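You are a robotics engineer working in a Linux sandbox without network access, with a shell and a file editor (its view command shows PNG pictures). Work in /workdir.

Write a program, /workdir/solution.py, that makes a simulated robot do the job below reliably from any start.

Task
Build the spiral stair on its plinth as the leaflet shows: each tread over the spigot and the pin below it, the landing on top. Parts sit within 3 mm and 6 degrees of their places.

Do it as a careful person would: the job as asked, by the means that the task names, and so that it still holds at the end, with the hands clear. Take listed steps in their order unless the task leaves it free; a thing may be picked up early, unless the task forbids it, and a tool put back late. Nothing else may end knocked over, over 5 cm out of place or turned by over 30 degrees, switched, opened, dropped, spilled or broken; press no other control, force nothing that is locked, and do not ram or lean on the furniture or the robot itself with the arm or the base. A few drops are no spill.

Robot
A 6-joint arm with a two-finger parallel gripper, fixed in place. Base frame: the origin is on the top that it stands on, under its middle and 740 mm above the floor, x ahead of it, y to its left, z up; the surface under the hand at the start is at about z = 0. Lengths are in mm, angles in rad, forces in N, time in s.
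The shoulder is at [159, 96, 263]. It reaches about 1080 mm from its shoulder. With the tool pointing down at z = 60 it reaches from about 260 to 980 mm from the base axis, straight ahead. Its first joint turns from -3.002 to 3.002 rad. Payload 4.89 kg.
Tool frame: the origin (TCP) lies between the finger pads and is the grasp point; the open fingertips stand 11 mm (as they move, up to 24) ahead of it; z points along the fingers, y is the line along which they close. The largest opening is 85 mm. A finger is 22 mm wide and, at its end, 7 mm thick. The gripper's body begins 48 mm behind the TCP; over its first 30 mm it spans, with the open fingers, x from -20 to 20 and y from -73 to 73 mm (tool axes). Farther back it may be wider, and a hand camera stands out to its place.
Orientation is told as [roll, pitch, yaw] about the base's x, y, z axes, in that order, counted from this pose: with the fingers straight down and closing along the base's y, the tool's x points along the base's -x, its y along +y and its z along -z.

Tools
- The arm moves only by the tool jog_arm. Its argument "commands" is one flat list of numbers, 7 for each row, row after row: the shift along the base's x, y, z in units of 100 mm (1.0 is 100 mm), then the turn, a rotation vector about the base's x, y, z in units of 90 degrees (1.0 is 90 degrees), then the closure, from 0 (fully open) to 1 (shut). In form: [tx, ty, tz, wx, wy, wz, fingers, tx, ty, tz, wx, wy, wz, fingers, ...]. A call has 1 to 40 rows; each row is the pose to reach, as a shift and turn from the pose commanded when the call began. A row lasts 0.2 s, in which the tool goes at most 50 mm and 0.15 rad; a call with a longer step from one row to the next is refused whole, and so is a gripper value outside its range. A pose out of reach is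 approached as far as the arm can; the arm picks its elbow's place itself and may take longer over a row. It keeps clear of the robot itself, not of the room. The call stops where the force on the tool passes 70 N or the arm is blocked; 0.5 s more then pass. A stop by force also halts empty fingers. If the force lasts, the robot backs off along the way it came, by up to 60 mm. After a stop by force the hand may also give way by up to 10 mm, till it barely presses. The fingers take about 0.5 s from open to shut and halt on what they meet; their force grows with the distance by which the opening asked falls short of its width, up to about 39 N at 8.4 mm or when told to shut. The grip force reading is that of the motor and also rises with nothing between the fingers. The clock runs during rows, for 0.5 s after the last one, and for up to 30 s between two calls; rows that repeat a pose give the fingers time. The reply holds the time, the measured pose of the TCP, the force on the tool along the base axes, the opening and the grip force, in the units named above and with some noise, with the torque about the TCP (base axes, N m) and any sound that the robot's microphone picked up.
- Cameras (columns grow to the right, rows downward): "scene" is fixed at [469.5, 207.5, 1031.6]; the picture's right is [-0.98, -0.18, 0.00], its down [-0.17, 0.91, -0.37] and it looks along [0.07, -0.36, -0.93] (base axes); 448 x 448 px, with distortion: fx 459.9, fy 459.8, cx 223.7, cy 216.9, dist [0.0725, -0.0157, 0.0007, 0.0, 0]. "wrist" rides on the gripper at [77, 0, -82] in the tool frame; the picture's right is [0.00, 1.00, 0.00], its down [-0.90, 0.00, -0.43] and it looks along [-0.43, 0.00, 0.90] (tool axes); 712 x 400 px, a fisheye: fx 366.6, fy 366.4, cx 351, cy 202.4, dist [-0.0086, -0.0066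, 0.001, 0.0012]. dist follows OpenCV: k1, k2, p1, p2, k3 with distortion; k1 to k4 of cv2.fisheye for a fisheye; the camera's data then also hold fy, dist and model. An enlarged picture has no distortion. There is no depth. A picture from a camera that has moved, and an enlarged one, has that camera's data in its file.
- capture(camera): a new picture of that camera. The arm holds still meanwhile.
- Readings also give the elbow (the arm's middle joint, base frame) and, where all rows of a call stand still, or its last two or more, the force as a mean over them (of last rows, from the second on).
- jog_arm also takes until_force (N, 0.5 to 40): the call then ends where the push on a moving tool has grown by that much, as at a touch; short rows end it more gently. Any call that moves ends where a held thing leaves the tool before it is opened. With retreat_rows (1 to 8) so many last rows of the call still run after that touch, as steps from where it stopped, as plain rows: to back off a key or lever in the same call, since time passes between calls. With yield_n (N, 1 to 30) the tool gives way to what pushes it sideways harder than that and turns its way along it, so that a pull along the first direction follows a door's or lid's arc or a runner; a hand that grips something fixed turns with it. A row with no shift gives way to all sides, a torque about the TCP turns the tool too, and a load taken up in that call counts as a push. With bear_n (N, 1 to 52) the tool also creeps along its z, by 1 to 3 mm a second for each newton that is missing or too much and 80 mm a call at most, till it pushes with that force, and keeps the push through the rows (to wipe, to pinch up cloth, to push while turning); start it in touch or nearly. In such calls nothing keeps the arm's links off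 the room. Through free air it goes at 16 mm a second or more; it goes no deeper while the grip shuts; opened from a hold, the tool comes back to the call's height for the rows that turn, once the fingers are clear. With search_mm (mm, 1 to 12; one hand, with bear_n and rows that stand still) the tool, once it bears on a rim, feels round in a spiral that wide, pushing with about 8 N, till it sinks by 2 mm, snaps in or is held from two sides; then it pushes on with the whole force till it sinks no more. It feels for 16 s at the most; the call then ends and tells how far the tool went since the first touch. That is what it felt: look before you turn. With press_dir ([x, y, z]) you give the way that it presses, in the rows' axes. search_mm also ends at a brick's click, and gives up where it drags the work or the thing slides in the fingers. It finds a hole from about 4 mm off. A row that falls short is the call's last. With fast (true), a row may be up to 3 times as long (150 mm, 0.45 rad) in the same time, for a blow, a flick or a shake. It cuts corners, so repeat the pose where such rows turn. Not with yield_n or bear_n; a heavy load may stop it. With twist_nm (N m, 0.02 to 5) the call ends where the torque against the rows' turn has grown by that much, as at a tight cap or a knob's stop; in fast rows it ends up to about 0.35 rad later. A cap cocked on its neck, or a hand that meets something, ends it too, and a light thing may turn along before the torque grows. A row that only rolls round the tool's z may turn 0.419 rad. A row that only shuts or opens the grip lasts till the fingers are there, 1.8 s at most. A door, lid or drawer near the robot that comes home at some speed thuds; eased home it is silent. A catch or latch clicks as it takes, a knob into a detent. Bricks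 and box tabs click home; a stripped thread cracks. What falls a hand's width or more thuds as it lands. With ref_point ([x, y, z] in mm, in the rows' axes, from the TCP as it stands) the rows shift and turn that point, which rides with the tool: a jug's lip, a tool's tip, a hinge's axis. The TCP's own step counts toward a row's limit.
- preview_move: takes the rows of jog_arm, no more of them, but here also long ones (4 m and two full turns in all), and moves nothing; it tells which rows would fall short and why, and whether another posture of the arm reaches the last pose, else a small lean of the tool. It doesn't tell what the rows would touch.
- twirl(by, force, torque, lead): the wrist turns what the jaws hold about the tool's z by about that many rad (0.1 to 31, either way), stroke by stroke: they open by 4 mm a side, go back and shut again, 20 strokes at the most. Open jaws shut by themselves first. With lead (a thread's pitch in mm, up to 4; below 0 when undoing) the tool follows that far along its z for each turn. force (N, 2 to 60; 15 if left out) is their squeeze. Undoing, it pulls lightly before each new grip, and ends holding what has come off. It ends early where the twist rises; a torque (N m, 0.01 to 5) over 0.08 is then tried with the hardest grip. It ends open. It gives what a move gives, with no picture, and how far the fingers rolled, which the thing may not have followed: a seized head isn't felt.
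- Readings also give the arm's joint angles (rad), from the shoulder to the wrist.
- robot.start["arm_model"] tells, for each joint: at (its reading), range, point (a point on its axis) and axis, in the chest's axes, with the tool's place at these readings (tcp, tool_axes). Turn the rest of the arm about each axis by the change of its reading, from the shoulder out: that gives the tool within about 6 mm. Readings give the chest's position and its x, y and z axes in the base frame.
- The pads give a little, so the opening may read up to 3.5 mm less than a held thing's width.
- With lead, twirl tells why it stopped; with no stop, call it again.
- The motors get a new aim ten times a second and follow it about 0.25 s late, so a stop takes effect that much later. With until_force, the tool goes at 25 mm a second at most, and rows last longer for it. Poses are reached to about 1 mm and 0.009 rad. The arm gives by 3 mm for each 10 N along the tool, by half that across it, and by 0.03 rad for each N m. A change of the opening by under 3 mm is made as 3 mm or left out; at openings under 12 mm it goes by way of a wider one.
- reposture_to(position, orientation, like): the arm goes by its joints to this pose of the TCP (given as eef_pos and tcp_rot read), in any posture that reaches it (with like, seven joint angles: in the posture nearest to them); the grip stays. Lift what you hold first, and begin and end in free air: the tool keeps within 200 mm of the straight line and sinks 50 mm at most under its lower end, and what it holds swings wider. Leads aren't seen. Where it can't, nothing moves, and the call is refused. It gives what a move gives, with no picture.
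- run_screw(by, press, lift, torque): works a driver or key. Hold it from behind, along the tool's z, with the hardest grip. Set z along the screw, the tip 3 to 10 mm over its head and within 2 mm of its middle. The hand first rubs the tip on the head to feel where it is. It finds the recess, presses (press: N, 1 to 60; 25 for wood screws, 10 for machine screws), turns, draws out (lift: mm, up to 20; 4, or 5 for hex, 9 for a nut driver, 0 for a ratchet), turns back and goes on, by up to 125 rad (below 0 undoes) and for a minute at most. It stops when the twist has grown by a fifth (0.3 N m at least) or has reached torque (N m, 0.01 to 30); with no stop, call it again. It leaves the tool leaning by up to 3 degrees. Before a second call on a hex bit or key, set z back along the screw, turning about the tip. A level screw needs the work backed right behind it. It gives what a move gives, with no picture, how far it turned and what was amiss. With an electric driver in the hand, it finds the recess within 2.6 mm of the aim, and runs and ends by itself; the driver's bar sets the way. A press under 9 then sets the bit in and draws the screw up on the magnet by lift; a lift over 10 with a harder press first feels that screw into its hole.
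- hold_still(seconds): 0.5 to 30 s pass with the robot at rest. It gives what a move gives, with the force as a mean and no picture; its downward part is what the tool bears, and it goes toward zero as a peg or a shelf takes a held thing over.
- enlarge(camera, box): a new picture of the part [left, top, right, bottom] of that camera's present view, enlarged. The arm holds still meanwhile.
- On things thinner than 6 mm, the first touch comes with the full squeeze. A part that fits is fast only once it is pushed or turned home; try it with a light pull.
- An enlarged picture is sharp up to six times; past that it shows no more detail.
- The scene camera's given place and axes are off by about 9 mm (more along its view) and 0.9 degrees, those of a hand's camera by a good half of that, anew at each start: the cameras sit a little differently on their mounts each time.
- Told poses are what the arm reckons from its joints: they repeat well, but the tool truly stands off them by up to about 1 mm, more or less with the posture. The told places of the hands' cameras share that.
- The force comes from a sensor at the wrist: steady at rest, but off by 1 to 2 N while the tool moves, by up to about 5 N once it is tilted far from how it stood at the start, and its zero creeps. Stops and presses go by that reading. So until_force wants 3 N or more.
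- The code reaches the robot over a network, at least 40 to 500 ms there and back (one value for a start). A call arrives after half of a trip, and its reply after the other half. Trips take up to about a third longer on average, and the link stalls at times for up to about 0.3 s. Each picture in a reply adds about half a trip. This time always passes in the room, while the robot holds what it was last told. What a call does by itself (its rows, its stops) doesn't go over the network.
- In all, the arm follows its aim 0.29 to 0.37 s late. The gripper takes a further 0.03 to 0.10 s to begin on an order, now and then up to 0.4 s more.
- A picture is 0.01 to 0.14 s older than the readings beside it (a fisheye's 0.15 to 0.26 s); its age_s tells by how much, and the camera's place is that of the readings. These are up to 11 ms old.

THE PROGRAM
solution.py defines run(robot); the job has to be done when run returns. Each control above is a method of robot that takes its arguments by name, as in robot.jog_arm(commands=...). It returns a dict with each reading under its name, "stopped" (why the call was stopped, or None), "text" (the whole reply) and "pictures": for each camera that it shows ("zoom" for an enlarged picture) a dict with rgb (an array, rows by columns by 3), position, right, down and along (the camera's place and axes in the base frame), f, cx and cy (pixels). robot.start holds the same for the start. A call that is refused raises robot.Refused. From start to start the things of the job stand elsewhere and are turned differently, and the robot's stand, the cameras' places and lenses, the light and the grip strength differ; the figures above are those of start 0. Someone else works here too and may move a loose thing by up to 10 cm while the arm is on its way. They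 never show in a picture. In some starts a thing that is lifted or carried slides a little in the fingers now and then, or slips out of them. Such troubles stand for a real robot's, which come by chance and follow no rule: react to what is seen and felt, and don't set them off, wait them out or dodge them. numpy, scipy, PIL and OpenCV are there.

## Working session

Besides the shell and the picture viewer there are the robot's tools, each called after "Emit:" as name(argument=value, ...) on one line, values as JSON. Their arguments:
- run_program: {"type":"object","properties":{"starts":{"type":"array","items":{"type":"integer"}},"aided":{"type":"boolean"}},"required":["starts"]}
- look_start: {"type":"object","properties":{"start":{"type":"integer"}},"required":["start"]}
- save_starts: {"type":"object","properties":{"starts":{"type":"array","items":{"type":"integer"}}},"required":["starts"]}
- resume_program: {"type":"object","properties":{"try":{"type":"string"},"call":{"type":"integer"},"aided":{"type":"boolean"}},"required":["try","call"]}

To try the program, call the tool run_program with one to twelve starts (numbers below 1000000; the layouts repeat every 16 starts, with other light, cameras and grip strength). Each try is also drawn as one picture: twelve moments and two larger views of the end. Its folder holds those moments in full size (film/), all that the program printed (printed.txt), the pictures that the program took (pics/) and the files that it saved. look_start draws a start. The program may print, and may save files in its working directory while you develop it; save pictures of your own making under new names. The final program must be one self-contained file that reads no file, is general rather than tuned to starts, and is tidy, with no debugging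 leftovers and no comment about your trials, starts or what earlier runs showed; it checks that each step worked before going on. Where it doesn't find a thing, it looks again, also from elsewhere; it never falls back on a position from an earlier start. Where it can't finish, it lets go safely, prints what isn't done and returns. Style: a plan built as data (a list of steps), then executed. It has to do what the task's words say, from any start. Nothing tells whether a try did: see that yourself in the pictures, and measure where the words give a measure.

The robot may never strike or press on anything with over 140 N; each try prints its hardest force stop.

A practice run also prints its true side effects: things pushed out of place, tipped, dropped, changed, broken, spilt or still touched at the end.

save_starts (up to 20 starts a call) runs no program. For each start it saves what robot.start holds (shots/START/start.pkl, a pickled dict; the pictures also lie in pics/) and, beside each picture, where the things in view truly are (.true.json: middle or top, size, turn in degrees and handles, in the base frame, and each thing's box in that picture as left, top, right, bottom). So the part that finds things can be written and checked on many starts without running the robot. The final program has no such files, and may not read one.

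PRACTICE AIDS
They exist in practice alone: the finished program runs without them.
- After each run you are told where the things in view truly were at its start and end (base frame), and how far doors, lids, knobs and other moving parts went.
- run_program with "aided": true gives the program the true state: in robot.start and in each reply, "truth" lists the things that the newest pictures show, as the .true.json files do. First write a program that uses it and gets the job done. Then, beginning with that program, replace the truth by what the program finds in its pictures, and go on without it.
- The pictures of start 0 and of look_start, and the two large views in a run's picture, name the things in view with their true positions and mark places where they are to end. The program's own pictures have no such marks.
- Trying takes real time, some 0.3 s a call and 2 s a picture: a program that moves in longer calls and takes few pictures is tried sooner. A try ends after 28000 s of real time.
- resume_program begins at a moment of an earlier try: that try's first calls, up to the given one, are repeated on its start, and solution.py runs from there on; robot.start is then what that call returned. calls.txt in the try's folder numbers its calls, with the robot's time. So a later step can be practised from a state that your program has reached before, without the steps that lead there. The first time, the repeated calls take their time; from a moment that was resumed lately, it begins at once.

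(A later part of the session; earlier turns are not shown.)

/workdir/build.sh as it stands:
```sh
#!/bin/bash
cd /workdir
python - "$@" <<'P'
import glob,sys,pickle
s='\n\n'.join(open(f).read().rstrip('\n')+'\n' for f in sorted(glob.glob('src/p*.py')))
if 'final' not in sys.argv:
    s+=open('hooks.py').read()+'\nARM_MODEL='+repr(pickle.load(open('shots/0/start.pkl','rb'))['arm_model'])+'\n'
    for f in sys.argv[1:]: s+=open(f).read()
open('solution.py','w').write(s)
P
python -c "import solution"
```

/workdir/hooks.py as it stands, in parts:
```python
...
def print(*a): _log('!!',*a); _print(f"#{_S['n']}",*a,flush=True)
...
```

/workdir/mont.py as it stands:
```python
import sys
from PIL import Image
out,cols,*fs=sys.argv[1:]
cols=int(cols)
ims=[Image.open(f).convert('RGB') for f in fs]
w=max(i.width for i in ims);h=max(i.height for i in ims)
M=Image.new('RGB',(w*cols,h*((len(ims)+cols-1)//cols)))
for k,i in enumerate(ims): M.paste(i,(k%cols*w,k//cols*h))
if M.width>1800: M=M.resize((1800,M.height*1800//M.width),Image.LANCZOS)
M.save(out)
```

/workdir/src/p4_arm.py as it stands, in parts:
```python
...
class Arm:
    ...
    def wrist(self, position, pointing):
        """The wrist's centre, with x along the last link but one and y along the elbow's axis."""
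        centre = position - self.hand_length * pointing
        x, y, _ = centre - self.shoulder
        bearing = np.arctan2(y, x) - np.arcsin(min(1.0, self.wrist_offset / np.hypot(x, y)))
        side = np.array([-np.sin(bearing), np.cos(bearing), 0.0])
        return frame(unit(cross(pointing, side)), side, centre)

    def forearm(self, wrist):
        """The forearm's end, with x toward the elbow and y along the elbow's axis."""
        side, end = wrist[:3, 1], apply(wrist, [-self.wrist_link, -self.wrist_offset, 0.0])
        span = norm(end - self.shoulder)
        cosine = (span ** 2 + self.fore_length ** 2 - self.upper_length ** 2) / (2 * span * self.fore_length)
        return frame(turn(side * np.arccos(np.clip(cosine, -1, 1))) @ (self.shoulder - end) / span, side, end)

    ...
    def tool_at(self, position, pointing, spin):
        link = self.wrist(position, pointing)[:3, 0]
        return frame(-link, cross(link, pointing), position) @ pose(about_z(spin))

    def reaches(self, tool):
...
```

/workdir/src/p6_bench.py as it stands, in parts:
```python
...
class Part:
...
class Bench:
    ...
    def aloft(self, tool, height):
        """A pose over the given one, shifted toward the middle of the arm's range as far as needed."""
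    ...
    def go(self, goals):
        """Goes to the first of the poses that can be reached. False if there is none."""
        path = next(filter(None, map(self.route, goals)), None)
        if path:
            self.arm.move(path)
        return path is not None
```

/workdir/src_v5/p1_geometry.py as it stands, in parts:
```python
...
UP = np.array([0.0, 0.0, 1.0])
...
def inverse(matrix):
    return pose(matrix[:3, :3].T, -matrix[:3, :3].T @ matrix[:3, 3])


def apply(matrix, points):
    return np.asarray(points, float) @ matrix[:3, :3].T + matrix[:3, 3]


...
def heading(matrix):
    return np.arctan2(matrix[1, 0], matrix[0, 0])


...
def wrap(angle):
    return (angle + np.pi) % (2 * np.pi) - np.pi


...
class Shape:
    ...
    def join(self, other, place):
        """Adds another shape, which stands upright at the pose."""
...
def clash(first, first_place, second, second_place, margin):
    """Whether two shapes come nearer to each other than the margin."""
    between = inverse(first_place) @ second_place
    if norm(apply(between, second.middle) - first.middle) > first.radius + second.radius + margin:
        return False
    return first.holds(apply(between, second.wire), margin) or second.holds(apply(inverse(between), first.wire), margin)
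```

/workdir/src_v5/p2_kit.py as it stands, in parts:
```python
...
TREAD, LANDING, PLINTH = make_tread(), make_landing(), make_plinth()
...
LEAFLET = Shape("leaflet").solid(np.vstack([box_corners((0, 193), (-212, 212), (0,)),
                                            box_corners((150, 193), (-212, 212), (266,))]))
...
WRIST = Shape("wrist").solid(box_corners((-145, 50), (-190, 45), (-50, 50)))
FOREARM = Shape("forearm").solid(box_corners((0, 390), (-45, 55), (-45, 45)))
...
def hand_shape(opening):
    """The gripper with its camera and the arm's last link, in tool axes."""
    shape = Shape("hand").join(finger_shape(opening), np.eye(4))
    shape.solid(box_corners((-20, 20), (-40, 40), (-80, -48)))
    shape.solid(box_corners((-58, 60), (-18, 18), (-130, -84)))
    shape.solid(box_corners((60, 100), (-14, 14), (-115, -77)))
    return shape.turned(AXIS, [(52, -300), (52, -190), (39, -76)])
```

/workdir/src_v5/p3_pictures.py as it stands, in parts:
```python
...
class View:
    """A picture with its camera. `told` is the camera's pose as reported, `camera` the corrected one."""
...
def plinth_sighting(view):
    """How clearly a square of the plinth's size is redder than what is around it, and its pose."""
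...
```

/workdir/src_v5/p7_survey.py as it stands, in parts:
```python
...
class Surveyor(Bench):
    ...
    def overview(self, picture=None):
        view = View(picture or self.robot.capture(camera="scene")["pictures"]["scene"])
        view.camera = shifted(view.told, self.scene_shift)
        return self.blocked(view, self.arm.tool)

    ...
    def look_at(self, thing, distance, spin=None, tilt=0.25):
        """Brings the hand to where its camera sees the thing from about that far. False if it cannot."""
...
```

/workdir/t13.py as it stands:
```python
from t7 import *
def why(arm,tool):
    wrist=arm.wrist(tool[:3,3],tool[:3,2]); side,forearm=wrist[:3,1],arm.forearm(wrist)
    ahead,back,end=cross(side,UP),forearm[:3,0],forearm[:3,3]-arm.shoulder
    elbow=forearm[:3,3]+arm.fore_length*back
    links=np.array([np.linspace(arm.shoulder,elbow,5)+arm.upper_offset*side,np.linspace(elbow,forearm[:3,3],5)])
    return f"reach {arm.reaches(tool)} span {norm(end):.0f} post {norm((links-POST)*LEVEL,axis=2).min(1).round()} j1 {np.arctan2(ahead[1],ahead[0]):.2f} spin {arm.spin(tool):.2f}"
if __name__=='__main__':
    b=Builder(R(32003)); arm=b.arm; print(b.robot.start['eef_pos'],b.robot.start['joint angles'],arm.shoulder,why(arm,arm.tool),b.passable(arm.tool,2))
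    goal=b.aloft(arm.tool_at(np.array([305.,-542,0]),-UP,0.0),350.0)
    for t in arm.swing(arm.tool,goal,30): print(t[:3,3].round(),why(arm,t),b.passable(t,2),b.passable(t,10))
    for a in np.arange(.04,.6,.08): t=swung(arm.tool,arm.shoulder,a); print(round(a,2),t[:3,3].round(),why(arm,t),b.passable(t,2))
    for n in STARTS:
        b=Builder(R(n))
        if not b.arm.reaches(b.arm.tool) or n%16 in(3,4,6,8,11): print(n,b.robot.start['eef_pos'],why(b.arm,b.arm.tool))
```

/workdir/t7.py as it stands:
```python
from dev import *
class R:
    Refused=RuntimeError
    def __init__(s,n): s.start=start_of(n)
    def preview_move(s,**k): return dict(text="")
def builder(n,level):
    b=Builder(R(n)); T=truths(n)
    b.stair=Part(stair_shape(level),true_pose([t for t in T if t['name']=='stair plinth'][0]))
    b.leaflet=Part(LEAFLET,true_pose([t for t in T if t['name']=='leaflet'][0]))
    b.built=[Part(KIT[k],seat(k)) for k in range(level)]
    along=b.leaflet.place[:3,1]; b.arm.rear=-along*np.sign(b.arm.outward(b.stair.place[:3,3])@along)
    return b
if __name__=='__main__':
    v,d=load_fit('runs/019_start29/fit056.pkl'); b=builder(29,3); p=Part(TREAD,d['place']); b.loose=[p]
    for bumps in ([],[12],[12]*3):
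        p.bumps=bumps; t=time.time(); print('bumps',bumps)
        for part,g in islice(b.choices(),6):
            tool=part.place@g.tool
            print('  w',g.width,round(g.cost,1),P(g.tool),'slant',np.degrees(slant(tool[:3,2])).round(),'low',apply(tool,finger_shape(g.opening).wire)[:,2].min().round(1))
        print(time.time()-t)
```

```bash
cd /workdir && ls shots | wc -l && ls shots | grep 3200; cat > t14.py <<'E'
from t13 import *
import os
alls=sorted(int(s) for s in os.listdir('shots'))
half=int(sys.argv[1])
def gap(b,L,t):
    w=b.arm.wrist(t[:3,3],t[:3,2]); bodies=[(hand_shape(85),t),(WRIST,w),(FOREARM,b.arm.forearm(w))]
    g=next((m for m in range(0,60,8) if any(clash(LEAFLET,L,s,p,m) for s,p in bodies)),99)
    wall=200-max(apply(inverse(L)@p,s.wire)[:,0].max() for s,p in bodies)
    return g,round(wall)
rng=np.random.default_rng(half)
for n in [a for a in alls if a>=4800][half::2]:
    b=builder(n,0); L=b.leaflet.place; true=b.stair.place; b.leaflet=None; b.stair=None; b.arm.rear=np.array([-1.,0,0]); out=[]
    pics=b.robot.start['pictures']
    sights=[plinth_sighting(b.overview(pics['scene'])),plinth_sighting(View(pics['wrist']))]
    score,place=max(sights,key=lambda s:s[0])
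    scene=View(pics['scene']).camera; watched=scene[:3,3]-scene[:3,2]*scene[2,3]/scene[2,2]
    err=norm((place-true)[:3,3]); ang=np.degrees(wrap(4*(heading(place)-heading(true)))/4)
    r0=b.arm.reaches(b.arm.tool); g0=gap(b,L,b.arm.tool)
    def move(path,**k):
        gs=np.array([gap(b,L,t) for t in path]); out.append(f"{gs[:,0].min()}/{gs[:,1].min()}"); b.arm.commanded=b.arm.tool=path[-1]
    b.arm.move=move; b.stair=Part(PLINTH,place)
    oks=[b.go([b.aloft(b.arm.tool_at(place[:3,3],-UP,0.0),350.0)]), b.look_at(b.stair,330.0)]; b.stair.place=true
    for spin,tilt,distance in ((0.0,0.35,330.0),(-2.0,0.15,270.0),(2.0,0.5,270.0)): oks.append(b.look_at(b.stair,distance,spin,tilt))
    print(n,n%16,f"s {sights[0][0]:.1f} {sights[1][0]:.1f} err {err:.0f} {ang:.0f} w {norm(place[:3,3]-watched):.0f}",'R' if r0 else 'OUT',''.join('y' if o else 'N' for o in oks),f"{g0[0]}/{g0[1]}",*out,flush=True)
E
(OMP_NUM_THREADS=1 python t14.py 0 > /tmp/a0.txt 2>&1 & OMP_NUM_THREADS=1 python t14.py 1 > /tmp/a1.txt 2>&1; wait); cat /tmp/a0.txt /tmp/a1.txt | sort -k2,2n -k1,1n
```

```text
137
32003
4800 0 s 3.5 2.3 err 7 1 w 138 R yyyyy 99/401 99/183 99/183 99/187 99/163 99/163
4816 0 s 3.7 3.8 err 3 1 w 143 R yyyyy 99/189 99/178 99/178 99/182 99/164 99/164
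4832 0 s 4.0 1.1 err 8 1 w 169 R yyyyy 8/30 16/30 99/170 99/174 99/164 99/164
4848 0 s 3.1 2.9 err 23 1 w 142 R yyyyy 99/168 99/156 99/156 99/160 99/164 99/164
4864 0 s 2.8 4.1 err 3 1 w 87 R yyyyy 99/316 99/178 99/178 99/182 99/164 99/164
4801 1 s 2.6 2.7 err 14 -0 w 60 R yyyyy 99/565 99/204 99/204 99/206 99/179 99/179
4817 1 s 4.3 1.7 err 17 -0 w 100 R yyyyy 99/139 99/139 99/201 99/203 99/179 99/179
4833 1 s 3.7 1.5 err 18 -0 w 62 R yyyyy 99/171 99/171 99/204 99/207 99/180 99/180
4849 1 s 0.7 0.8 err 14 10 w 62 R yyyyy 99/454 99/184 99/184 99/187 99/180 99/180
4865 1 s 2.7 1.6 err 4 -0 w 60 R yyyyy 24/18 48/18 99/189 99/191 99/180 99/180
4802 2 s 2.5 3.0 err 10 0 w 54 R yyyyy 99/291 99/187 99/187 99/189 99/183 99/183
4818 2 s 3.0 2.6 err 16 0 w 27 R yyyyy 99/555 99/209 99/209 99/210 99/183 99/183
4834 2 s 2.0 1.1 err 15 0 w 110 R yyyyy 99/5 99/5 99/198 99/200 99/183 99/183
4850 2 s 2.5 2.3 err 11 0 w 20 R yyyyy 99/147 99/147 99/187 99/189 99/183 99/183
4866 2 s 3.3 1.0 err 5 0 w 75 R yyyyy 99/118 99/118 99/196 99/197 99/183 99/183
4803 3 s 2.9 3.2 err 9 0 w 92 R yyyyy 99/472 99/295 99/295 99/293 99/293 99/209
4819 3 s 2.7 3.0 err 3 0 w 107 R yyyyy 99/260 99/260 99/285 99/286 99/293 99/209
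4835 3 s 3.5 1.0 err 8 0 w 102 R yyyyy 99/198 99/198 99/285 99/286 99/293 99/209
4851 3 s 1.6 0.9 err 45 0 w 214 R yyyyy 99/98 99/98 99/331 99/293 99/293 99/209
4867 3 s 2.9 1.7 err 20 0 w 43 OUT yyyyy 99/742 99/306 99/306 99/293 99/293 99/209
4883 3 s 2.3 1.5 err 11 0 w 78 R yyyyy 99/199 99/199 99/295 99/293 99/293 99/209
4899 3 s 3.0 3.1 err 4 0 w 102 R yyyyy 99/355 99/290 99/290 99/291 99/293 99/209
4915 3 s 2.1 0.8 err 3 0 w 54 R yyyyy 99/686 99/285 99/285 99/287 99/293 99/209
32003 3 s 2.4 2.4 err 17 0 w 60 OUT yyyyy 99/572 99/290 99/290 99/292 99/293 99/209
4804 4 s 2.0 2.6 err 17 3 w 20 R yyyyy 99/485 99/350 99/350 99/341 99/341 99/257
4820 4 s 2.7 0.8 err 12 3 w 71 R yyyyy 99/219 99/219 99/335 99/336 99/341 99/256
4836 4 s 2.5 1.1 err 3 3 w 50 R yyyyy 99/208 99/208 99/335 99/335 99/341 99/257
4852 4 s 2.4 0.8 err 16 3 w 67 R yyyyy 99/682 99/324 99/325 99/326 99/341 99/256
4868 4 s 2.8 1.0 err 16 3 w 51 R yyyyy 99/247 99/247 99/345 99/341 99/341 99/257
4884 4 s 1.7 0.9 err 34 3 w 142 R yyyyy 99/240 99/240 99/360 99/341 99/341 99/257
4900 4 s 2.2 2.3 err 2 3 w 62 R yyyyy 99/475 99/335 99/335 99/335 99/341 99/257
4916 4 s 3.1 0.8 err 9 3 w 70 R yyyyy 99/179 99/179 99/330 99/330 99/341 99/257
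4805 5 s 2.7 3.0 err 7 -3 w 58 R yyyyy 99/170 99/170 99/192 99/194 99/185 99/185
4821 5 s 0.9 1.6 err 8 -3 w 62 R yyyyy 99/380 99/204 99/204 99/208 99/185 99/185
4837 5 s 2.9 2.0 err 25 -3 w 61 R yyyyy 99/160 99/160 99/219 99/221 99/185 99/185
4853 5 s 1.7 2.6 err 5 -3 w 117 R yyyyy 99/251 99/201 99/201 99/204 99/184 99/184
4869 5 s 3.1 2.5 err 11 -3 w 81 R yyyyy 99/81 99/81 99/199 99/202 99/185 99/185
4806 6 s 0.8 2.2 err 2 -1 w 12 R yyyyy 99/516 99/319 99/319 99/319 99/324 99/240
4822 6 s 3.2 3.8 err 9 -1 w 11 R yyyyy 99/363 99/314 99/314 99/314 99/324 99/244
4838 6 s 1.6 1.6 err 3 -1 w 251 R yyyyy 99/256 99/256 99/319 99/320 99/324 99/240
4854 6 s 2.3 3.9 err 6 -1 w 37 R yyyyy 99/377 99/324 99/324 99/324 99/324 99/240
4870 6 s 1.0 3.6 err 2 -1 w 72 R yyyyy 99/497 99/319 99/319 99/319 99/324 99/240
4886 6 s 2.4 2.3 err 9 -1 w 69 OUT yyyyy 99/554 99/307 99/309 99/309 99/324 99/240
4902 6 s 3.6 1.1 err 25 -1 w 59 R yyyyy 99/178 99/178 99/294 99/294 99/324 99/240
4918 6 s 3.3 3.4 err 3 -1 w 77 R yyyyy 99/306 99/306 99/319 99/319 99/324 99/244
4807 7 s 3.3 4.1 err 9 -1 w 119 R yyyyy 99/339 99/186 99/186 99/189 99/172 99/172
4823 7 s 2.8 1.5 err 14 -1 w 138 R yyyyy 99/154 99/154 99/173 99/176 99/172 99/172
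4839 7 s 1.2 2.6 err 4 -1 w 134 R yyyyy 99/496 99/185 99/185 99/188 99/172 99/172
4855 7 s 3.2 2.0 err 21 -1 w 202 R yyyyy 99/65 99/65 99/170 99/173 99/172 99/172
4871 7 s 3.0 2.5 err 13 -1 w 89 R yyyyy 99/187 99/182 99/182 99/185 99/172 99/172
4808 8 s 2.6 0.9 err 5 4 w 83 R yyyyy 99/90 99/90 99/259 99/260 99/267 99/184
4824 8 s 2.7 0.8 err 9 4 w 43 R yyyyy 99/74 99/74 99/254 99/255 99/268 99/183
4840 8 s 2.5 2.4 err 19 4 w 78 R yyyyy 99/486 99/279 99/279 99/268 99/268 99/184
4856 8 s 2.7 1.9 err 20 4 w 73 R yyyyy 99/205 99/205 99/259 99/260 99/268 99/184
4872 8 s 1.6 2.1 err 10 4 w 47 R yyyyy 99/476 99/264 99/264 99/265 99/268 99/184
4888 8 s 3.1 2.9 err 13 4 w 87 R yyyyy 99/228 99/228 99/269 99/268 99/268 99/182
4904 8 s 2.4 1.8 err 20 4 w 117 OUT yyyyy 99/580 99/259 99/259 99/260 99/268 99/184
4920 8 s 2.5 2.1 err 13 4 w 69 R yyyyy 99/251 99/251 99/269 99/268 99/268 99/184
4809 9 s 2.6 1.4 err 21 1 w 102 R yyyyy 99/218 99/191 99/194 99/195 99/186 99/186
4825 9 s 2.7 0.9 err 7 1 w 54 R yyyyy 99/102 99/102 99/205 99/207 99/186 99/186
4841 9 s 1.2 4.6 err 7 1 w 210 R yyyyy 99/250 99/196 99/196 99/198 99/186 99/186
4857 9 s 2.2 1.6 err 4 1 w 101 R yyyyy 99/101 99/101 99/201 99/203 99/186 99/186
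4873 9 s 3.4 3.5 err 2 1 w 87 R yyyyy 99/379 99/201 99/201 99/203 99/186 99/186
4810 10 s 2.3 2.8 err 9 -3 w 82 R yyyyy 99/207 99/207 99/268 99/268 99/279 99/192
4826 10 s 3.0 2.3 err 17 2 w 88 R yyyyy 99/452 99/264 99/264 99/265 99/279 99/192
4842 10 s 2.7 0.7 err 3 -3 w 47 R yyyyy 99/509 99/268 99/268 99/268 99/279 99/192
4858 10 s 2.9 2.4 err 13 -3 w 57 R yyyyy 99/173 99/173 99/282 99/279 99/279 99/192
4874 10 s 1.9 0.9 err 25 2 w 9 R yyyyy 99/505 99/282 99/282 99/279 99/279 99/192
4890 10 s 2.5 0.7 err 28 -3 w 66 R yyyyy 99/616 99/285 99/285 99/279 99/279 99/192
4906 10 s 2.7 3.4 err 9 2 w 134 R yyyyy 99/199 99/199 99/268 99/269 99/280 99/192
4922 10 s 2.2 1.0 err 6 -3 w 22 R yyyyy 99/569 99/268 99/268 99/269 99/280 99/192
4811 11 s 1.7 2.4 err 4 2 w 70 R yyyyy 99/404 99/275 99/275 99/276 99/279 99/195
4827 11 s 1.2 2.4 err 9 2 w 181 R yyyyy 99/492 99/280 99/280 99/279 99/279 99/195
4843 11 s 2.3 1.0 err 4 2 w 59 R yyyyy 99/161 99/161 99/275 99/276 99/279 99/195
4859 11 s 2.0 0.9 err 9 2 w 76 R yyyyy 99/663 99/275 99/275 99/276 99/279 99/195
4875 11 s 2.3 1.0 err 33 2 w 107 R yyyyy 99/130 99/130 99/306 99/279 99/279 99/196
4891 11 s 2.2 1.1 err 22 2 w 74 R yyyyy 99/670 99/260 99/260 99/261 99/278 99/195
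4907 11 s 2.3 1.0 err 29 2 w 83 R yyyyy 99/670 99/295 99/295 99/279 99/279 99/195
4923 11 s 2.2 0.8 err 12 2 w 101 R yyyyy 99/672 99/270 99/270 99/271 99/279 99/195
4812 12 s 1.0 1.9 err 2 2 w 76 R yyyyy 99/364 99/172 99/172 99/177 99/163 99/163
4828 12 s 2.1 1.0 err 14 2 w 56 R yyyyy 48/21 56/21 99/175 99/177 99/163 99/163
4844 12 s 2.0 0.7 err 14 2 w 62 R yyyyy 99/9 99/9 99/170 99/172 99/163 99/163
4860 12 s 1.9 2.6 err 23 2 w 64 R yyyyy 99/514 99/193 99/193 99/196 99/161 99/161
4876 12 s 3.3 1.0 err 14 2 w 78 R yyyyy 99/47 99/47 99/183 99/186 99/164 99/164
4813 13 s 1.8 2.0 err 7 3 w 92 R yyyyy 99/518 99/292 99/292 99/290 99/290 99/208
4829 13 s 1.3 1.9 err 4 -2 w 295 R yyyyy 99/157 99/157 99/285 99/286 99/290 99/209
4845 13 s 3.0 2.3 err 9 -2 w 35 R yyyyy 99/54 99/54 99/296 99/291 99/290 99/208
4861 13 s 2.3 2.7 err 4 -2 w 22 R yyyyy 99/210 99/210 99/285 99/287 99/290 99/208
4877 13 s 2.9 1.5 err 2 -2 w 44 R yyyyy 99/85 99/85 99/288 99/290 99/290 99/208
4893 13 s 1.9 2.1 err 3 3 w 32 R yyyyy 99/229 99/229 99/285 99/286 99/290 99/209
4909 13 s 2.7 2.9 err 5 -2 w 90 R yyyyy 99/329 99/281 99/281 99/283 99/290 99/208
4814 14 s 2.2 2.2 err 14 3 w 72 R yyyyy 99/101 99/101 99/164 99/168 99/156 99/156
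4830 14 s 2.6 1.4 err 30 3 w 73 R yyyyy 99/109 99/109 99/147 99/151 99/157 99/157
4846 14 s 2.1 3.0 err 5 3 w 62 R yyyyy 99/213 99/166 99/166 99/170 99/157 99/157
4862 14 s 2.9 1.4 err 22 3 w 106 R yyyyy 99/132 99/132 99/177 99/181 99/156 99/156
4878 14 s 1.8 3.3 err 3 3 w 68 R yyyyy 99/299 99/167 99/167 99/171 99/156 99/156
4815 15 s 3.2 0.9 err 19 -2 w 78 R yyyyy 40/4 40/4 99/182 99/185 99/155 99/155
4831 15 s 3.4 3.1 err 4 -2 w 176 R yyyyy 99/260 99/164 99/164 99/168 99/156 99/156
4847 15 s 2.7 2.9 err 6 -2 w 113 R yyyyy 99/387 99/166 99/166 99/169 99/155 99/155
4863 15 s 2.3 1.7 err 18 -2 w 161 R yyyyy 99/277 99/151 99/151 99/154 99/155 99/155
4879 15 s 2.9 2.1 err 18 -2 w 104 R yyyyy 99/170 99/170 99/176 99/179 99/155 99/155
```

```bash
cd /workdir && ./build.sh final && cp solution.py final_v6.py && rm -rf src_v6 && cp -r src src_v6 && wc solution.py && diff final_v5.py solution.py
```

```text
 1576  9527 81280 solution.py
12c12
< from itertools import combinations, islice, product
---
> from itertools import combinations, dropwhile, islice, product
726a727,730
>     def keeps_in_reach(self, path):
>         """Whether a path stays within the limits above, once it is inside them."""
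>         return all(dropwhile(lambda inside: not inside, map(self.reaches, path)))
> 
967c971
<             if all(map(arm.reaches, between)) and all(map(self.passable, between, margins)):
---
>             if arm.keeps_in_reach([start, *between]) and all(map(self.passable, between, margins)):
```

Emit:
run_program(starts=[32003,4849,4832,4886,4904,4815,4829,4844])

```text
start 32003: the program ran to its end; ended at 409 s after 181 calls; force stops 0; side effects: none; picture: runs/034_start32003/film.png
truly, at the start (base frame, mm): stair plinth middle [305.0, -542.0, 17.0], turned -90.0 degrees; stair tread middle [230.0, -212.0, 46.0], turned 154.0 degrees; stair tread middle [129.0, -375.0, 38.0], turned -88.0 degrees; stair tread middle [352.0, -247.0, 46.0], turned -91.0 degrees; stair tread middle [238.0, -727.0, 46.0], turned 5.0 degrees; stair tread middle [238.0, -848.0, 46.0], turned -2.0 degrees; stair landing middle [380.0, -863.0, 52.0], turned 12.0 degrees
truly, at the end (base frame, mm): stair plinth middle [305.0, -542.0, 17.0], turned -90.0 degrees; stair tread middle [337.0, -530.0, 156.0], turned 20.0 degrees; stair tread middle [290.0, -574.0, 84.0], turned -115.0 degrees; stair tread middle [316.0, -576.0, 108.0], turned -70.0 degrees; stair tread middle [271.0, -554.0, 60.0], turned -160.0 degrees; stair tread middle [336.0, -557.0, 132.0], turned -25.0 degrees; stair landing middle [303.0, -503.0, 186.0], turned 65.0 degrees; leaflet middle [563.0, -579.0, 133.0], turned -90.0 degrees; landing board middle [310.0, -785.0, 4.0], turned -90.0 degrees; tread board middle [292.0, -295.0, 4.0], turned -89.0 degrees
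The stair is built.

start 4849: the program ran to its end; ended at 401 s after 200 calls; force stops 0; side effects: none; picture: runs/034_start4849/film.png
truly, at the start (base frame, mm): stair plinth middle [493.0, -247.0, 17.0], turned -180.0 degrees; stair tread middle [825.0, -171.0, 46.0], turned 107.0 degrees; stair tread middle [696.0, -187.0, 46.0], turned -96.0 degrees; stair tread middle [805.0, -321.0, 46.0], turned -132.0 degrees; stair tread middle [324.0, -180.0, 46.0], turned -86.0 degrees; stair tread middle [203.0, -177.0, 46.0], turned -93.0 degrees; stair landing middle [260.0, -328.0, 52.0], turned 165.0 degrees
truly, at the end (base frame, mm): stair plinth middle [493.0, -247.0, 17.0], turned -180.0 degrees; stair tread middle [479.0, -280.0, 132.0], turned -115.0 degrees; stair tread middle [461.0, -232.0, 84.0], turned 155.0 degrees; stair tread middle [460.0, -259.0, 108.0], turned -160.0 degrees; stair tread middle [481.0, -214.0, 60.0], turned 110.0 degrees; stair tread middle [506.0, -281.0, 156.0], turned -70.0 degrees; stair landing middle [533.0, -246.0, 186.0], turned -25.0 degrees; leaflet middle [512.0, -505.0, 133.0], turned -180.0 degrees; landing board middle [265.0, -251.0, 4.0], turned 179.0 degrees; tread board middle [755.0, -260.0, 4.0], turned 180.0 degrees
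The stair is built.

start 4832: the program ran to its end; ended at 432 s after 204 calls; force stops 0; side effects: none; picture: runs/034_start4832/film.png
truly, at the start (base frame, mm): stair plinth middle [502.0, -277.0, 17.0], turned -171.0 degrees; stair tread middle [735.0, -262.0, 46.0], turned -3.0 degrees; stair tread middle [782.0, -28.0, 38.0], turned 80.0 degrees; stair tread middle [842.0, -388.0, 46.0], turned -28.0 degrees; stair tread middle [323.0, -187.0, 46.0], turned -85.0 degrees; stair tread middle [202.0, -188.0, 46.0], turned -92.0 degrees; stair landing middle [221.0, -344.0, 52.0], turned 86.0 degrees; leaflet middle [514.0, -512.0, 133.0], turned -178.0 degrees; lime spindle blank middle [50.0, -563.0, 23.0], turned 101.0 degrees; landing board middle [265.0, -260.0, 4.0], turned 180.0 degrees; cherry spindle blank middle [-35.0, -555.0, 18.0], turned 84.0 degrees
truly, at the end (base frame, mm): stair plinth middle [502.0, -277.0, 17.0], turned -171.0 degrees; stair tread middle [468.0, -267.0, 84.0], turned 164.0 degrees; stair tread middle [471.0, -294.0, 108.0], turned -151.0 degrees; stair tread middle [493.0, -310.0, 132.0], turned -106.0 degrees; stair tread middle [485.0, -246.0, 60.0], turned 119.0 degrees; stair tread middle [520.0, -307.0, 156.0], turned -60.0 degrees; stair landing middle [541.0, -267.0, 186.0], turned -15.0 degrees; leaflet middle [514.0, -512.0, 133.0], turned -178.0 degrees; landing board middle [265.0, -260.0, 4.0], turned 180.0 degrees; tread board middle [752.0, -257.0, 4.0], turned -179.0 degrees
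The stair is built.

start 4886: the program ran to its end; ended at 335 s after 181 calls; force stops 0; side effects: none; picture: runs/034_start4886/film.png
truly, at the start (base frame, mm): stair plinth middle [261.0, -543.0, 17.0], turned -79.0 degrees; stair tread middle [249.0, -183.0, 46.0], turned 98.0 degrees; stair tread middle [229.0, -357.0, 46.0], turned -8.0 degrees; stair tread middle [368.0, -328.0, 46.0], turned 165.0 degrees; stair tread middle [231.0, -742.0, 46.0], turned 1.0 degrees; stair tread middle [223.0, -863.0, 46.0], turned -6.0 degrees; stair landing middle [359.0, -840.0, 52.0], turned -178.0 degrees
truly, at the end (base frame, mm): stair plinth middle [261.0, -543.0, 17.0], turned -79.0 degrees; stair tread middle [290.0, -525.0, 156.0], turned 31.0 degrees; stair tread middle [230.0, -561.0, 60.0], turned -149.0 degrees; stair tread middle [278.0, -574.0, 108.0], turned -59.0 degrees; stair tread middle [252.0, -577.0, 84.0], turned -104.0 degrees; stair tread middle [294.0, -552.0, 132.0], turned -14.0 degrees; stair landing middle [251.0, -505.0, 186.0], turned 76.0 degrees; leaflet middle [550.0, -540.0, 133.0], turned -90.0 degrees; tread board middle [304.0, -301.0, 4.0], turned -92.0 degrees; landing board middle [299.0, -805.0, 4.0], turned -94.0 degrees
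The stair is built.

start 4904: the program ran to its end; ended at 380 s after 201 calls; force stops 0; side effects: none; picture: runs/034_start4904/film.png
truly, at the start (base frame, mm): stair plinth middle [323.0, -535.0, 17.0], turned -84.0 degrees; stair tread middle [238.0, -233.0, 46.0], turned 0.0 degrees; stair tread middle [237.0, -354.0, 46.0], turned -6.0 degrees; stair tread middle [373.0, -345.0, 46.0], turned -122.0 degrees; stair tread middle [218.0, -719.0, 46.0], turned 111.0 degrees; stair tread middle [238.0, -848.0, 46.0], turned -2.0 degrees; stair landing middle [372.0, -858.0, 52.0], turned 175.0 degrees
truly, at the end (base frame, mm): stair plinth middle [323.0, -535.0, 17.0], turned -84.0 degrees; stair tread middle [354.0, -520.0, 156.0], turned 26.0 degrees; stair tread middle [339.0, -567.0, 108.0], turned -64.0 degrees; stair tread middle [291.0, -551.0, 60.0], turned -154.0 degrees; stair tread middle [312.0, -569.0, 84.0], turned -109.0 degrees; stair tread middle [356.0, -547.0, 132.0], turned -19.0 degrees; stair landing middle [317.0, -496.0, 186.0], turned 71.0 degrees; leaflet middle [556.0, -582.0, 133.0], turned -90.0 degrees; landing board middle [310.0, -785.0, 4.0], turned -90.0 degrees; tread board middle [310.0, -295.0, 4.0], turned -90.0 degrees
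fit tread 2: the tread has left the fingers
fit tread 2: the tread is no longer where it was
The stair is built.

start 4815: the program ran to its end; ended at 556 s after 266 calls; force stops 0; side effects: none; picture: runs/034_start4815/film.png
truly, at the start (base frame, mm): stair plinth middle [511.0, -269.0, 17.0], turned 172.0 degrees; stair tread middle [817.0, -188.0, 46.0], turned -90.0 degrees; stair tread middle [738.0, 5.0, 38.0], turned 87.0 degrees; stair tread middle [839.0, -331.0, 46.0], turned -15.0 degrees; stair tread middle [323.0, -187.0, 46.0], turned -85.0 degrees; stair tread middle [202.0, -188.0, 46.0], turned -92.0 degrees; stair landing middle [238.0, -309.0, 52.0], turned 94.0 degrees; lime spindle blank middle [50.0, -563.0, 23.0], turned 101.0 degrees; leaflet middle [510.0, -500.0, 133.0], turned 180.0 degrees; cherry spindle blank middle [-35.0, -555.0, 18.0], turned 84.0 degrees; landing board middle [265.0, -260.0, 4.0], turned 180.0 degrees; walnut spindle blank middle [-110.0, -540.0, 21.0], turned 92.0 degrees
truly, at the end (base frame, mm): stair plinth middle [511.0, -269.0, 17.0], turned 172.0 degrees; stair tread middle [481.0, -250.0, 84.0], turned 147.0 degrees; stair tread middle [519.0, -304.0, 156.0], turned -78.0 degrees; stair tread middle [477.0, -277.0, 108.0], turned -168.0 degrees; stair tread middle [504.0, -235.0, 60.0], turned 102.0 degrees; stair tread middle [492.0, -299.0, 132.0], turned -124.0 degrees; stair landing middle [551.0, -274.0, 186.0], turned -34.0 degrees; leaflet middle [509.0, -504.0, 133.0], turned 179.0 degrees; landing board middle [265.0, -260.0, 4.0], turned 180.0 degrees; tread board middle [755.0, -260.0, 4.0], turned 180.0 degrees
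fit tread 4: the tread has left the fingers
fit tread 4: stopped in row 7: the held thing left the tool; the commanded pose is now the measured one
fit tread 5: the tread has left the fingers
The stair is built.

start 4829: the program ran to its end; ended at 404 s after 202 calls; force stops 0; side effects: none; picture: runs/034_start4829/film.png
truly, at the start (base frame, mm): stair plinth middle [582.0, -169.0, 17.0], turned -43.0 degrees; stair tread middle [278.0, 1.0, 46.0], turned 78.0 degrees; stair tread middle [399.0, -99.0, 46.0], turned 42.0 degrees; stair tread middle [415.0, 81.0, 46.0], turned -85.0 degrees; stair tread middle [682.0, -346.0, 46.0], turned 50.0 degrees; stair tread middle [768.0, -432.0, 46.0], turned 43.0 degrees; stair landing middle [888.0, -293.0, 52.0], turned -119.0 degrees; leaflet middle [771.0, 7.0, 133.0], turned -45.0 degrees; tread board middle [405.0, -6.0, 4.0], turned -42.0 degrees
truly, at the end (base frame, mm): stair plinth middle [582.0, -169.0, 17.0], turned -43.0 degrees; stair tread middle [597.0, -137.0, 156.0], turned 66.0 degrees; stair tread middle [568.0, -202.0, 60.0], turned -113.0 degrees; stair tread middle [615.0, -183.0, 108.0], turned -23.0 degrees; stair tread middle [595.0, -202.0, 84.0], turned -68.0 degrees; stair tread middle [615.0, -157.0, 132.0], turned 21.0 degrees; stair landing middle [553.0, -143.0, 186.0], turned 111.0 degrees; leaflet middle [771.0, 7.0, 133.0], turned -45.0 degrees; landing board middle [774.0, -336.0, 4.0], turned -45.0 degrees; tread board middle [405.0, -6.0, 4.0], turned -42.0 degrees
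fit tread 2: the tread is no longer where it was
The stair is built.

start 4844: the program ran to its end; ended at 396 s after 197 calls; force stops 0; side effects: none; picture: runs/034_start4844/film.png
truly, at the start (base frame, mm): stair plinth middle [501.0, -323.0, 17.0], turned 178.0 degrees; stair tread middle [828.0, -149.0, 43.0], turned 136.0 degrees; stair tread middle [696.0, -237.0, 46.0], turned -96.0 degrees; stair tread middle [750.0, -372.0, 46.0], turned -176.0 degrees; stair tread middle [307.0, -227.0, 46.0], turned 89.0 degrees; stair tread middle [202.0, -237.0, 46.0], turned -92.0 degrees; stair landing middle [261.0, -387.0, 52.0], turned 166.0 degrees; lime spindle blank middle [50.0, -613.0, 23.0], turned 101.0 degrees; cherry spindle blank middle [-35.0, -605.0, 18.0], turned 84.0 degrees; walnut spindle blank middle [-110.0, -590.0, 21.0], turned 92.0 degrees; landing board middle [265.0, -310.0, 4.0], turned 180.0 degrees; leaflet middle [494.0, -555.0, 133.0], turned 179.0 degrees
truly, at the end (base frame, mm): stair plinth middle [501.0, -323.0, 17.0], turned 178.0 degrees; stair tread middle [484.0, -355.0, 132.0], turned -117.0 degrees; stair tread middle [489.0, -289.0, 60.0], turned 108.0 degrees; stair tread middle [466.0, -334.0, 108.0], turned -162.0 degrees; stair tread middle [469.0, -307.0, 84.0], turned 153.0 degrees; stair tread middle [511.0, -357.0, 156.0], turned -72.0 degrees; stair landing middle [540.0, -323.0, 186.0], turned -27.0 degrees; leaflet middle [494.0, -555.0, 133.0], turned 179.0 degrees; landing board middle [265.0, -310.0, 4.0], turned 180.0 degrees; tread board middle [755.0, -310.0, 4.0], turned 180.0 degrees
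The stair is built.
```

View /workdir/runs/034_start4815/film.png

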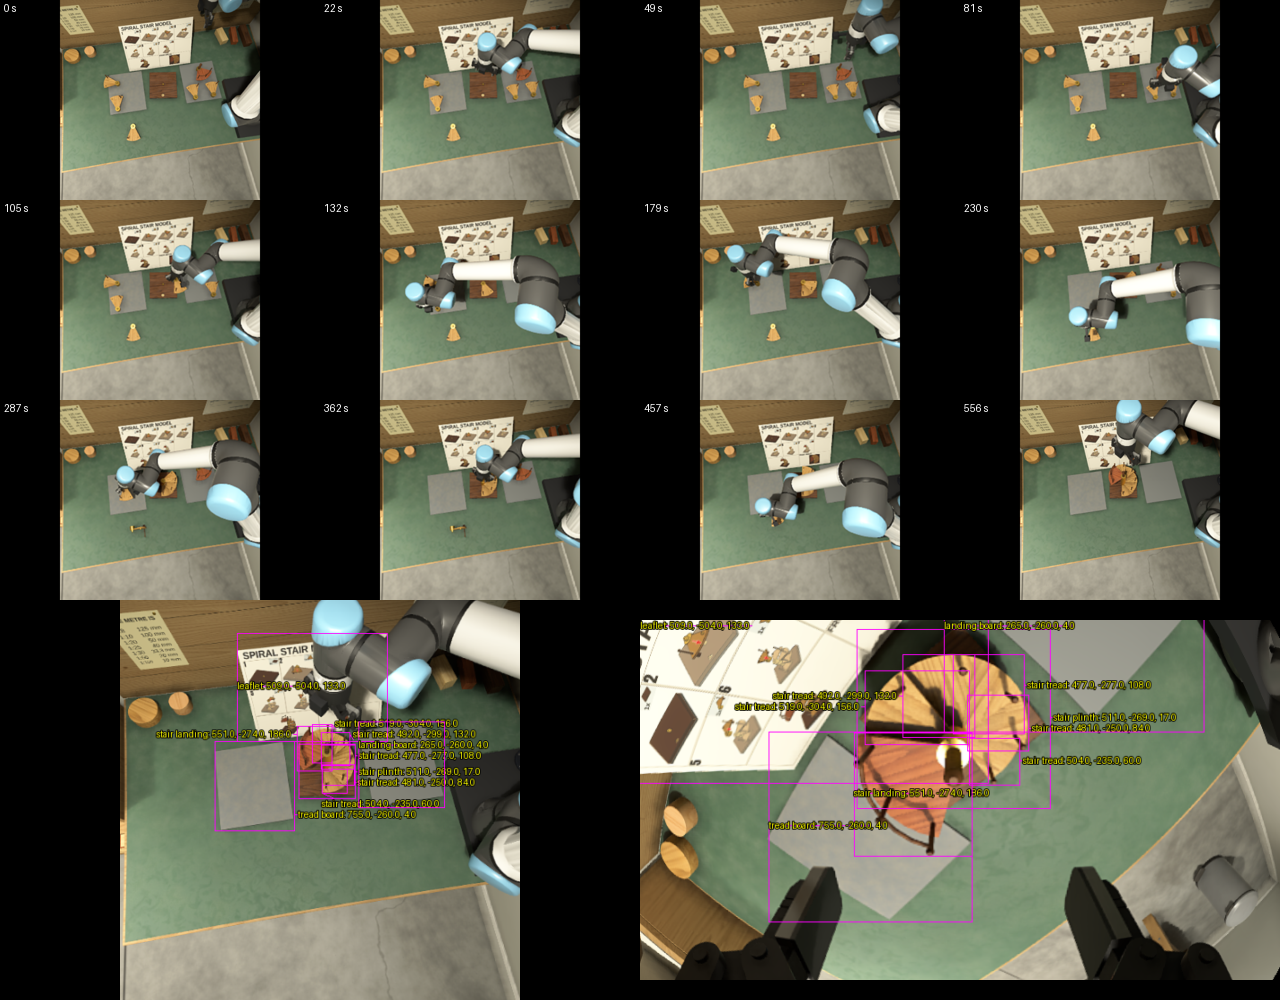

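```bash
cd /workdir/runs/034_start4815 && ls . film && ls pics | grep -c png && ls pics | grep scene.png && head -20 calls.txt | cut -c1-200
```

```text
.:
calls.txt
film
film.png
pics
printed.txt
solution.py

film:
00_0s.png
01_22s.png
02_49s.png
03_81s.png
04_105s.png
05_132s.png
06_179s.png
07_230s.png
08_287s.png
09_362s.png
10_457s.png
11_556s.png
89
000_scene.png
001_scene.png
025_scene.png
1 0.2 s capture
2 0.6 s capture
3 3.4 s preview_move
4 8.5 s jog_arm
5 8.9 s preview_move
6 11.8 s jog_arm
7 12.1 s enlarge
8 13.0 s preview_move
9 15.3 s jog_arm
10 15.6 s enlarge
11 16.0 s capture
12 16.7 s preview_move
13 21.8 s jog_arm
14 22.1 s enlarge
15 22.5 s capture
16 23.2 s preview_move
17 29.6 s jog_arm
18 32.1 s jog_arm
19 32.4 s enlarge
20 32.9 s capture
```

```bash
cd /workdir/runs/034_start4815 && python - <<'E'
import cv2,glob,numpy as np
fs=sorted(glob.glob('film/*.png'))+['pics/001_scene.png','pics/025_scene.png']
a=cv2.imread(fs[0],0); print(a.shape)
s=a.shape[0]/200
def box(x0,y0,x1,y1): return [int(v*s) for v in (x0-60,y0,x1-60,y1)]
for f in fs:
    b=cv2.imread(f,0); out=[]
    if b.shape!=a.shape: b=cv2.resize(b,a.shape[::-1])
    for x0,y0,x1,y1 in (box(123,22,140,40),box(150,18,170,30),box(172,15,188,32),box(165,48,185,64),box(128,50,150,68)):
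        r=cv2.matchTemplate(cv2.resize(b[y0-5:y1+5,x0-5:x1+5],None,fx=6,fy=6,interpolation=cv2.INTER_CUBIC),cv2.resize(a[y0:y1,x0:x1],None,fx=6,fy=6,interpolation=cv2.INTER_CUBIC),cv2.TM_CCOEFF_NORMED)
        _,m,_,p=cv2.minMaxLoc(r); out.append(f"({p[0]/6-5:5.1f},{p[1]/6-5:5.1f})" if m>.75 else '     --      ')
    print(f"{f:22}",*out)
E
sed -n 20,60p calls.txt | tr '\n' ';'
```

```text
(400, 640)
film/00_0s.png         (  0.0,  0.0) (  0.0,  0.0) (  0.0,  0.0) (  0.0,  0.0) (  0.0,  0.0)
film/01_22s.png        (  0.0,  0.0) (  0.0, -0.2) ( -0.2,  0.0) ( -0.3, -0.5) (  0.0,  0.0)
film/02_49s.png        (  0.0,  0.0) (  0.0, -0.2) ( -0.2,  0.0) ( -0.3, -0.5) (  0.0,  0.0)
film/03_81s.png        (  0.0,  0.0) (  0.0, -0.2) ( -0.2,  0.0) ( -0.3, -0.5) (  0.0,  0.0)
film/04_105s.png       (  0.0,  0.0) (  0.0, -0.2) ( -0.2,  0.0) ( -0.3, -0.5) (  0.0,  0.0)
film/05_132s.png       (  0.0,  0.0) (  0.0, -0.2) ( -0.2,  0.0) ( -1.3, -5.0) (  0.0,  0.0)
film/06_179s.png       (  0.0,  0.0) (  0.0, -0.2) ( -0.2,  0.0)      --       ( -0.3,  0.2)
film/07_230s.png       (  0.0,  0.0) (  0.0, -0.2) ( -0.2,  0.0) ( -0.3, -0.5) (  0.0,  0.0)
film/08_287s.png       (  0.0,  0.0) (  0.0, -0.2) ( -0.2,  0.0) ( -0.3, -0.5) (  0.0,  0.0)
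film/09_362s.png       (  0.0,  0.0) (  0.0, -0.2) (  0.3, -2.3) (  0.5,  0.2) (  0.0,  0.0)
film/10_457s.png       (  0.0,  0.0) (  0.0, -0.2) (  0.3, -2.3) (  0.5,  0.2) (  0.0,  0.0)
film/11_556s.png       (  0.0,  0.0) (  0.0,  0.0) (  0.3, -2.3) (  0.5, -0.2) (  0.0,  0.0)
pics/001_scene.png          --            --            --            --            --      
pics/025_scene.png          --            --            --            --            --      
20 32.9 s capture;21 38.8 s capture;22 39.4 s preview_move;23 44.0 s jog_arm;24 44.4 s capture;25 44.9 s enlarge;26 45.8 s enlarge;27 47.6 s enlarge;28 49.3 s preview_move;29 55.4 s jog_arm;30 55.6 s capture;31 56.1 s enlarge;32 58.0 s enlarge;33 59.5 s enlarge;34 66.8 s preview_move;35 71.5 s jog_arm;36 71.8 s capture;37 72.3 s enlarge;38 74.5 s preview_move;39 81.1 s jog_arm;40 84.2 s jog_arm;41 84.5 s enlarge;42 86.2 s jog_arm;43 90.7 s jog_arm;44 91.0 s enlarge;45 93.2 s jog_arm;46 96.1 s jog_arm;47 96.5 s enlarge;48 98.4 s preview_move;49 104.9 s jog_arm;50 106.2 s jog_arm;51 106.4 s enlarge;52 107.0 s enlarge;53 109.0 s jog_arm;54 112.2 s jog_arm;55 112.5 s enlarge;56 114.1 s jog_arm;57 118.3 s jog_arm;58 119.9 s jog_arm;59 122.2 s jog_arm;60 123.9 s jog_arm;
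```

```bash
cd /workdir/runs/034_start4815 && python - <<'E'
import cv2,glob,numpy as np
fs=sorted(glob.glob('film/*.png'))
a=cv2.imread(fs[0],0)
def box(x0,y0,x1,y1): return [int(v*2) for v in (x0,y0,x1,y1)]
for f in fs:
    b=cv2.imread(f,0); out=[]
    for x0,y0,x1,y1 in (box(123,22,140,40),box(150,18,170,30),box(172,17,188,32),box(165,48,185,64),box(128,50,150,68)):
        r=cv2.matchTemplate(cv2.resize(b[y0-5:y1+5,x0-5:x1+5],None,fx=6,fy=6,interpolation=cv2.INTER_CUBIC),cv2.resize(a[y0:y1,x0:x1],None,fx=6,fy=6,interpolation=cv2.INTER_CUBIC),cv2.TM_CCOEFF_NORMED)
        _,m,_,p=cv2.minMaxLoc(r); out.append(f"({p[0]/6-5:5.1f},{p[1]/6-5:5.1f})" if m>.75 else '     --      ')
    print(f"{f:22}",*out)
E
cd /workdir; python mont.py /tmp/m.png 2 runs/034_start4815/pics/000_scene.png runs/034_start4815/pics/000_wrist.png
cat > t15.py <<'E'
from t13 import *
n=int(sys.argv[1])
b=builder(n,0); L=b.leaflet.place; true=b.stair.place; b.leaflet=None; b.stair=None; b.arm.rear=np.array([-1.,0,0])
print(b.robot.start['eef_pos'],b.robot.start['tcp_rot'],b.robot.start['joint angles'],P(L))
pics=b.robot.start['pictures']
score,place=max([plinth_sighting(b.overview(pics['scene'])),plinth_sighting(View(pics['wrist']))],key=lambda s:s[0])
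def move(path,**k):
    for t in path:
        w=b.arm.wrist(t[:3,3],t[:3,2]); bodies=[(hand_shape(85),t),(WRIST,w),(FOREARM,b.arm.forearm(w))]
        print(P(t),round(b.arm.spin(t),2),[next((m for m in range(0,100,4) if clash(LEAFLET,L,s,p,m)),99) for s,p in bodies])
    b.arm.commanded=b.arm.tool=path[-1]
b.arm.move=move; b.stair=Part(PLINTH,place)
b.go([b.aloft(b.arm.tool_at(place[:3,3],-UP,0.0),350.0)])
E
python t15.py 4815
```

```text
film/00_0s.png         (  0.0,  0.0) (  0.0,  0.0) (  0.0,  0.0) (  0.0,  0.0) (  0.0,  0.0)
film/01_22s.png        (  0.0,  0.0) (  0.0,  0.0) (  0.0,  0.0)      --       (  0.0,  0.0)
film/02_49s.png        (  0.0,  0.0) (  0.0,  0.0) (  0.0,  0.0) (  0.0,  0.0) (  0.0,  0.0)
film/03_81s.png        (  0.0,  0.0) (  0.0,  0.0) (  0.0,  0.0) (  0.0,  0.0) (  0.0,  0.0)
film/04_105s.png       (  0.0,  0.0) (  0.0,  0.0) (  0.0,  0.0)      --       (  0.0,  0.0)
film/05_132s.png       (  0.0,  0.0) (  0.0,  0.0) (  0.0,  0.0)      --            --      
film/06_179s.png            --       (  0.0,  0.0) (  0.0,  0.0)      --            --      
film/07_230s.png       (  0.0,  0.0) (  0.0,  0.0) (  0.0,  0.0) (  0.0,  0.0) (  0.0,  0.0)
film/08_287s.png       (  0.0,  0.0) (  0.0,  0.0) (  0.0,  0.0)      --       ( -0.2,  0.0)
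film/09_362s.png       (  0.3, -2.2) (  0.5, -1.2) (  0.5, -0.7)      --       ( -0.2, -1.7)
film/10_457s.png       (  0.3, -2.2) (  0.5, -1.2) (  0.5, -0.7) ( -0.2, -0.7) ( -0.2, -1.7)
film/11_556s.png       (  0.3, -2.0)      --            --            --       ( -0.2, -1.7)
[244.1, -527.3, 265.7] [0.0, 0.0, 0.0] [-1.477, 0.211, 0.0, 1.81, 2.023, 1.571, -1.477] [510.0 -403.5 0.0] yaw -90.0 lean 0.0
[244.1 -527.3 293.8] yaw 180.0 lean 180.0 -1.48 [40, 99, 99]
[244.1 -527.3 321.9] yaw 180.0 lean 180.0 -1.48 [48, 99, 99]
[244.1 -527.3 350.0] yaw 180.0 lean 180.0 -1.48 [76, 99, 99]
[244.1 -527.3 350.0] yaw 180.0 lean 180.0 -1.48 [76, 99, 99]
[264.6 -506.0 350.0] yaw 175.9 lean 180.0 -1.36 [76, 99, 99]
[285.0 -484.6 350.0] yaw 172.0 lean 180.0 -1.25 [76, 99, 99]
[305.5 -463.3 350.0] yaw 168.2 lean 180.0 -1.14 [76, 99, 99]
[325.9 -442.0 350.0] yaw 164.6 lean 180.0 -1.02 [76, 99, 99]
[346.4 -420.6 350.0] yaw 161.1 lean 180.0 -0.91 [76, 99, 99]
[366.8 -399.3 350.0] yaw 157.7 lean 180.0 -0.8 [84, 99, 99]
[387.3 -378.0 350.0] yaw 154.4 lean 180.0 -0.68 [99, 99, 99]
[407.7 -356.7 350.0] yaw 151.2 lean 180.0 -0.57 [99, 99, 99]
[428.2 -335.3 350.0] yaw 148.1 lean 180.0 -0.45 [99, 99, 99]
[448.6 -314.0 350.0] yaw 145.0 lean 180.0 -0.34 [99, 99, 99]
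[469.1 -292.7 350.0] yaw 142.0 lean 180.0 -0.23 [99, 99, 99]
[489.5 -271.3 350.0] yaw 138.9 lean 180.0 -0.11 [99, 99, 99]
[510.0 -250.0 350.0] yaw 135.8 lean 180.0 0.0 [99, 99, 99]
[510.0 -250.0 350.0] yaw 135.8 lean 180.0 0.0 [99, 99, 99]
[510.0 -250.0 350.0] yaw 135.8 lean 180.0 0.0 [99, 99, 99]
[510.0 -250.0 350.0] yaw 135.8 lean 180.0 0.0 [99, 99, 99]
```

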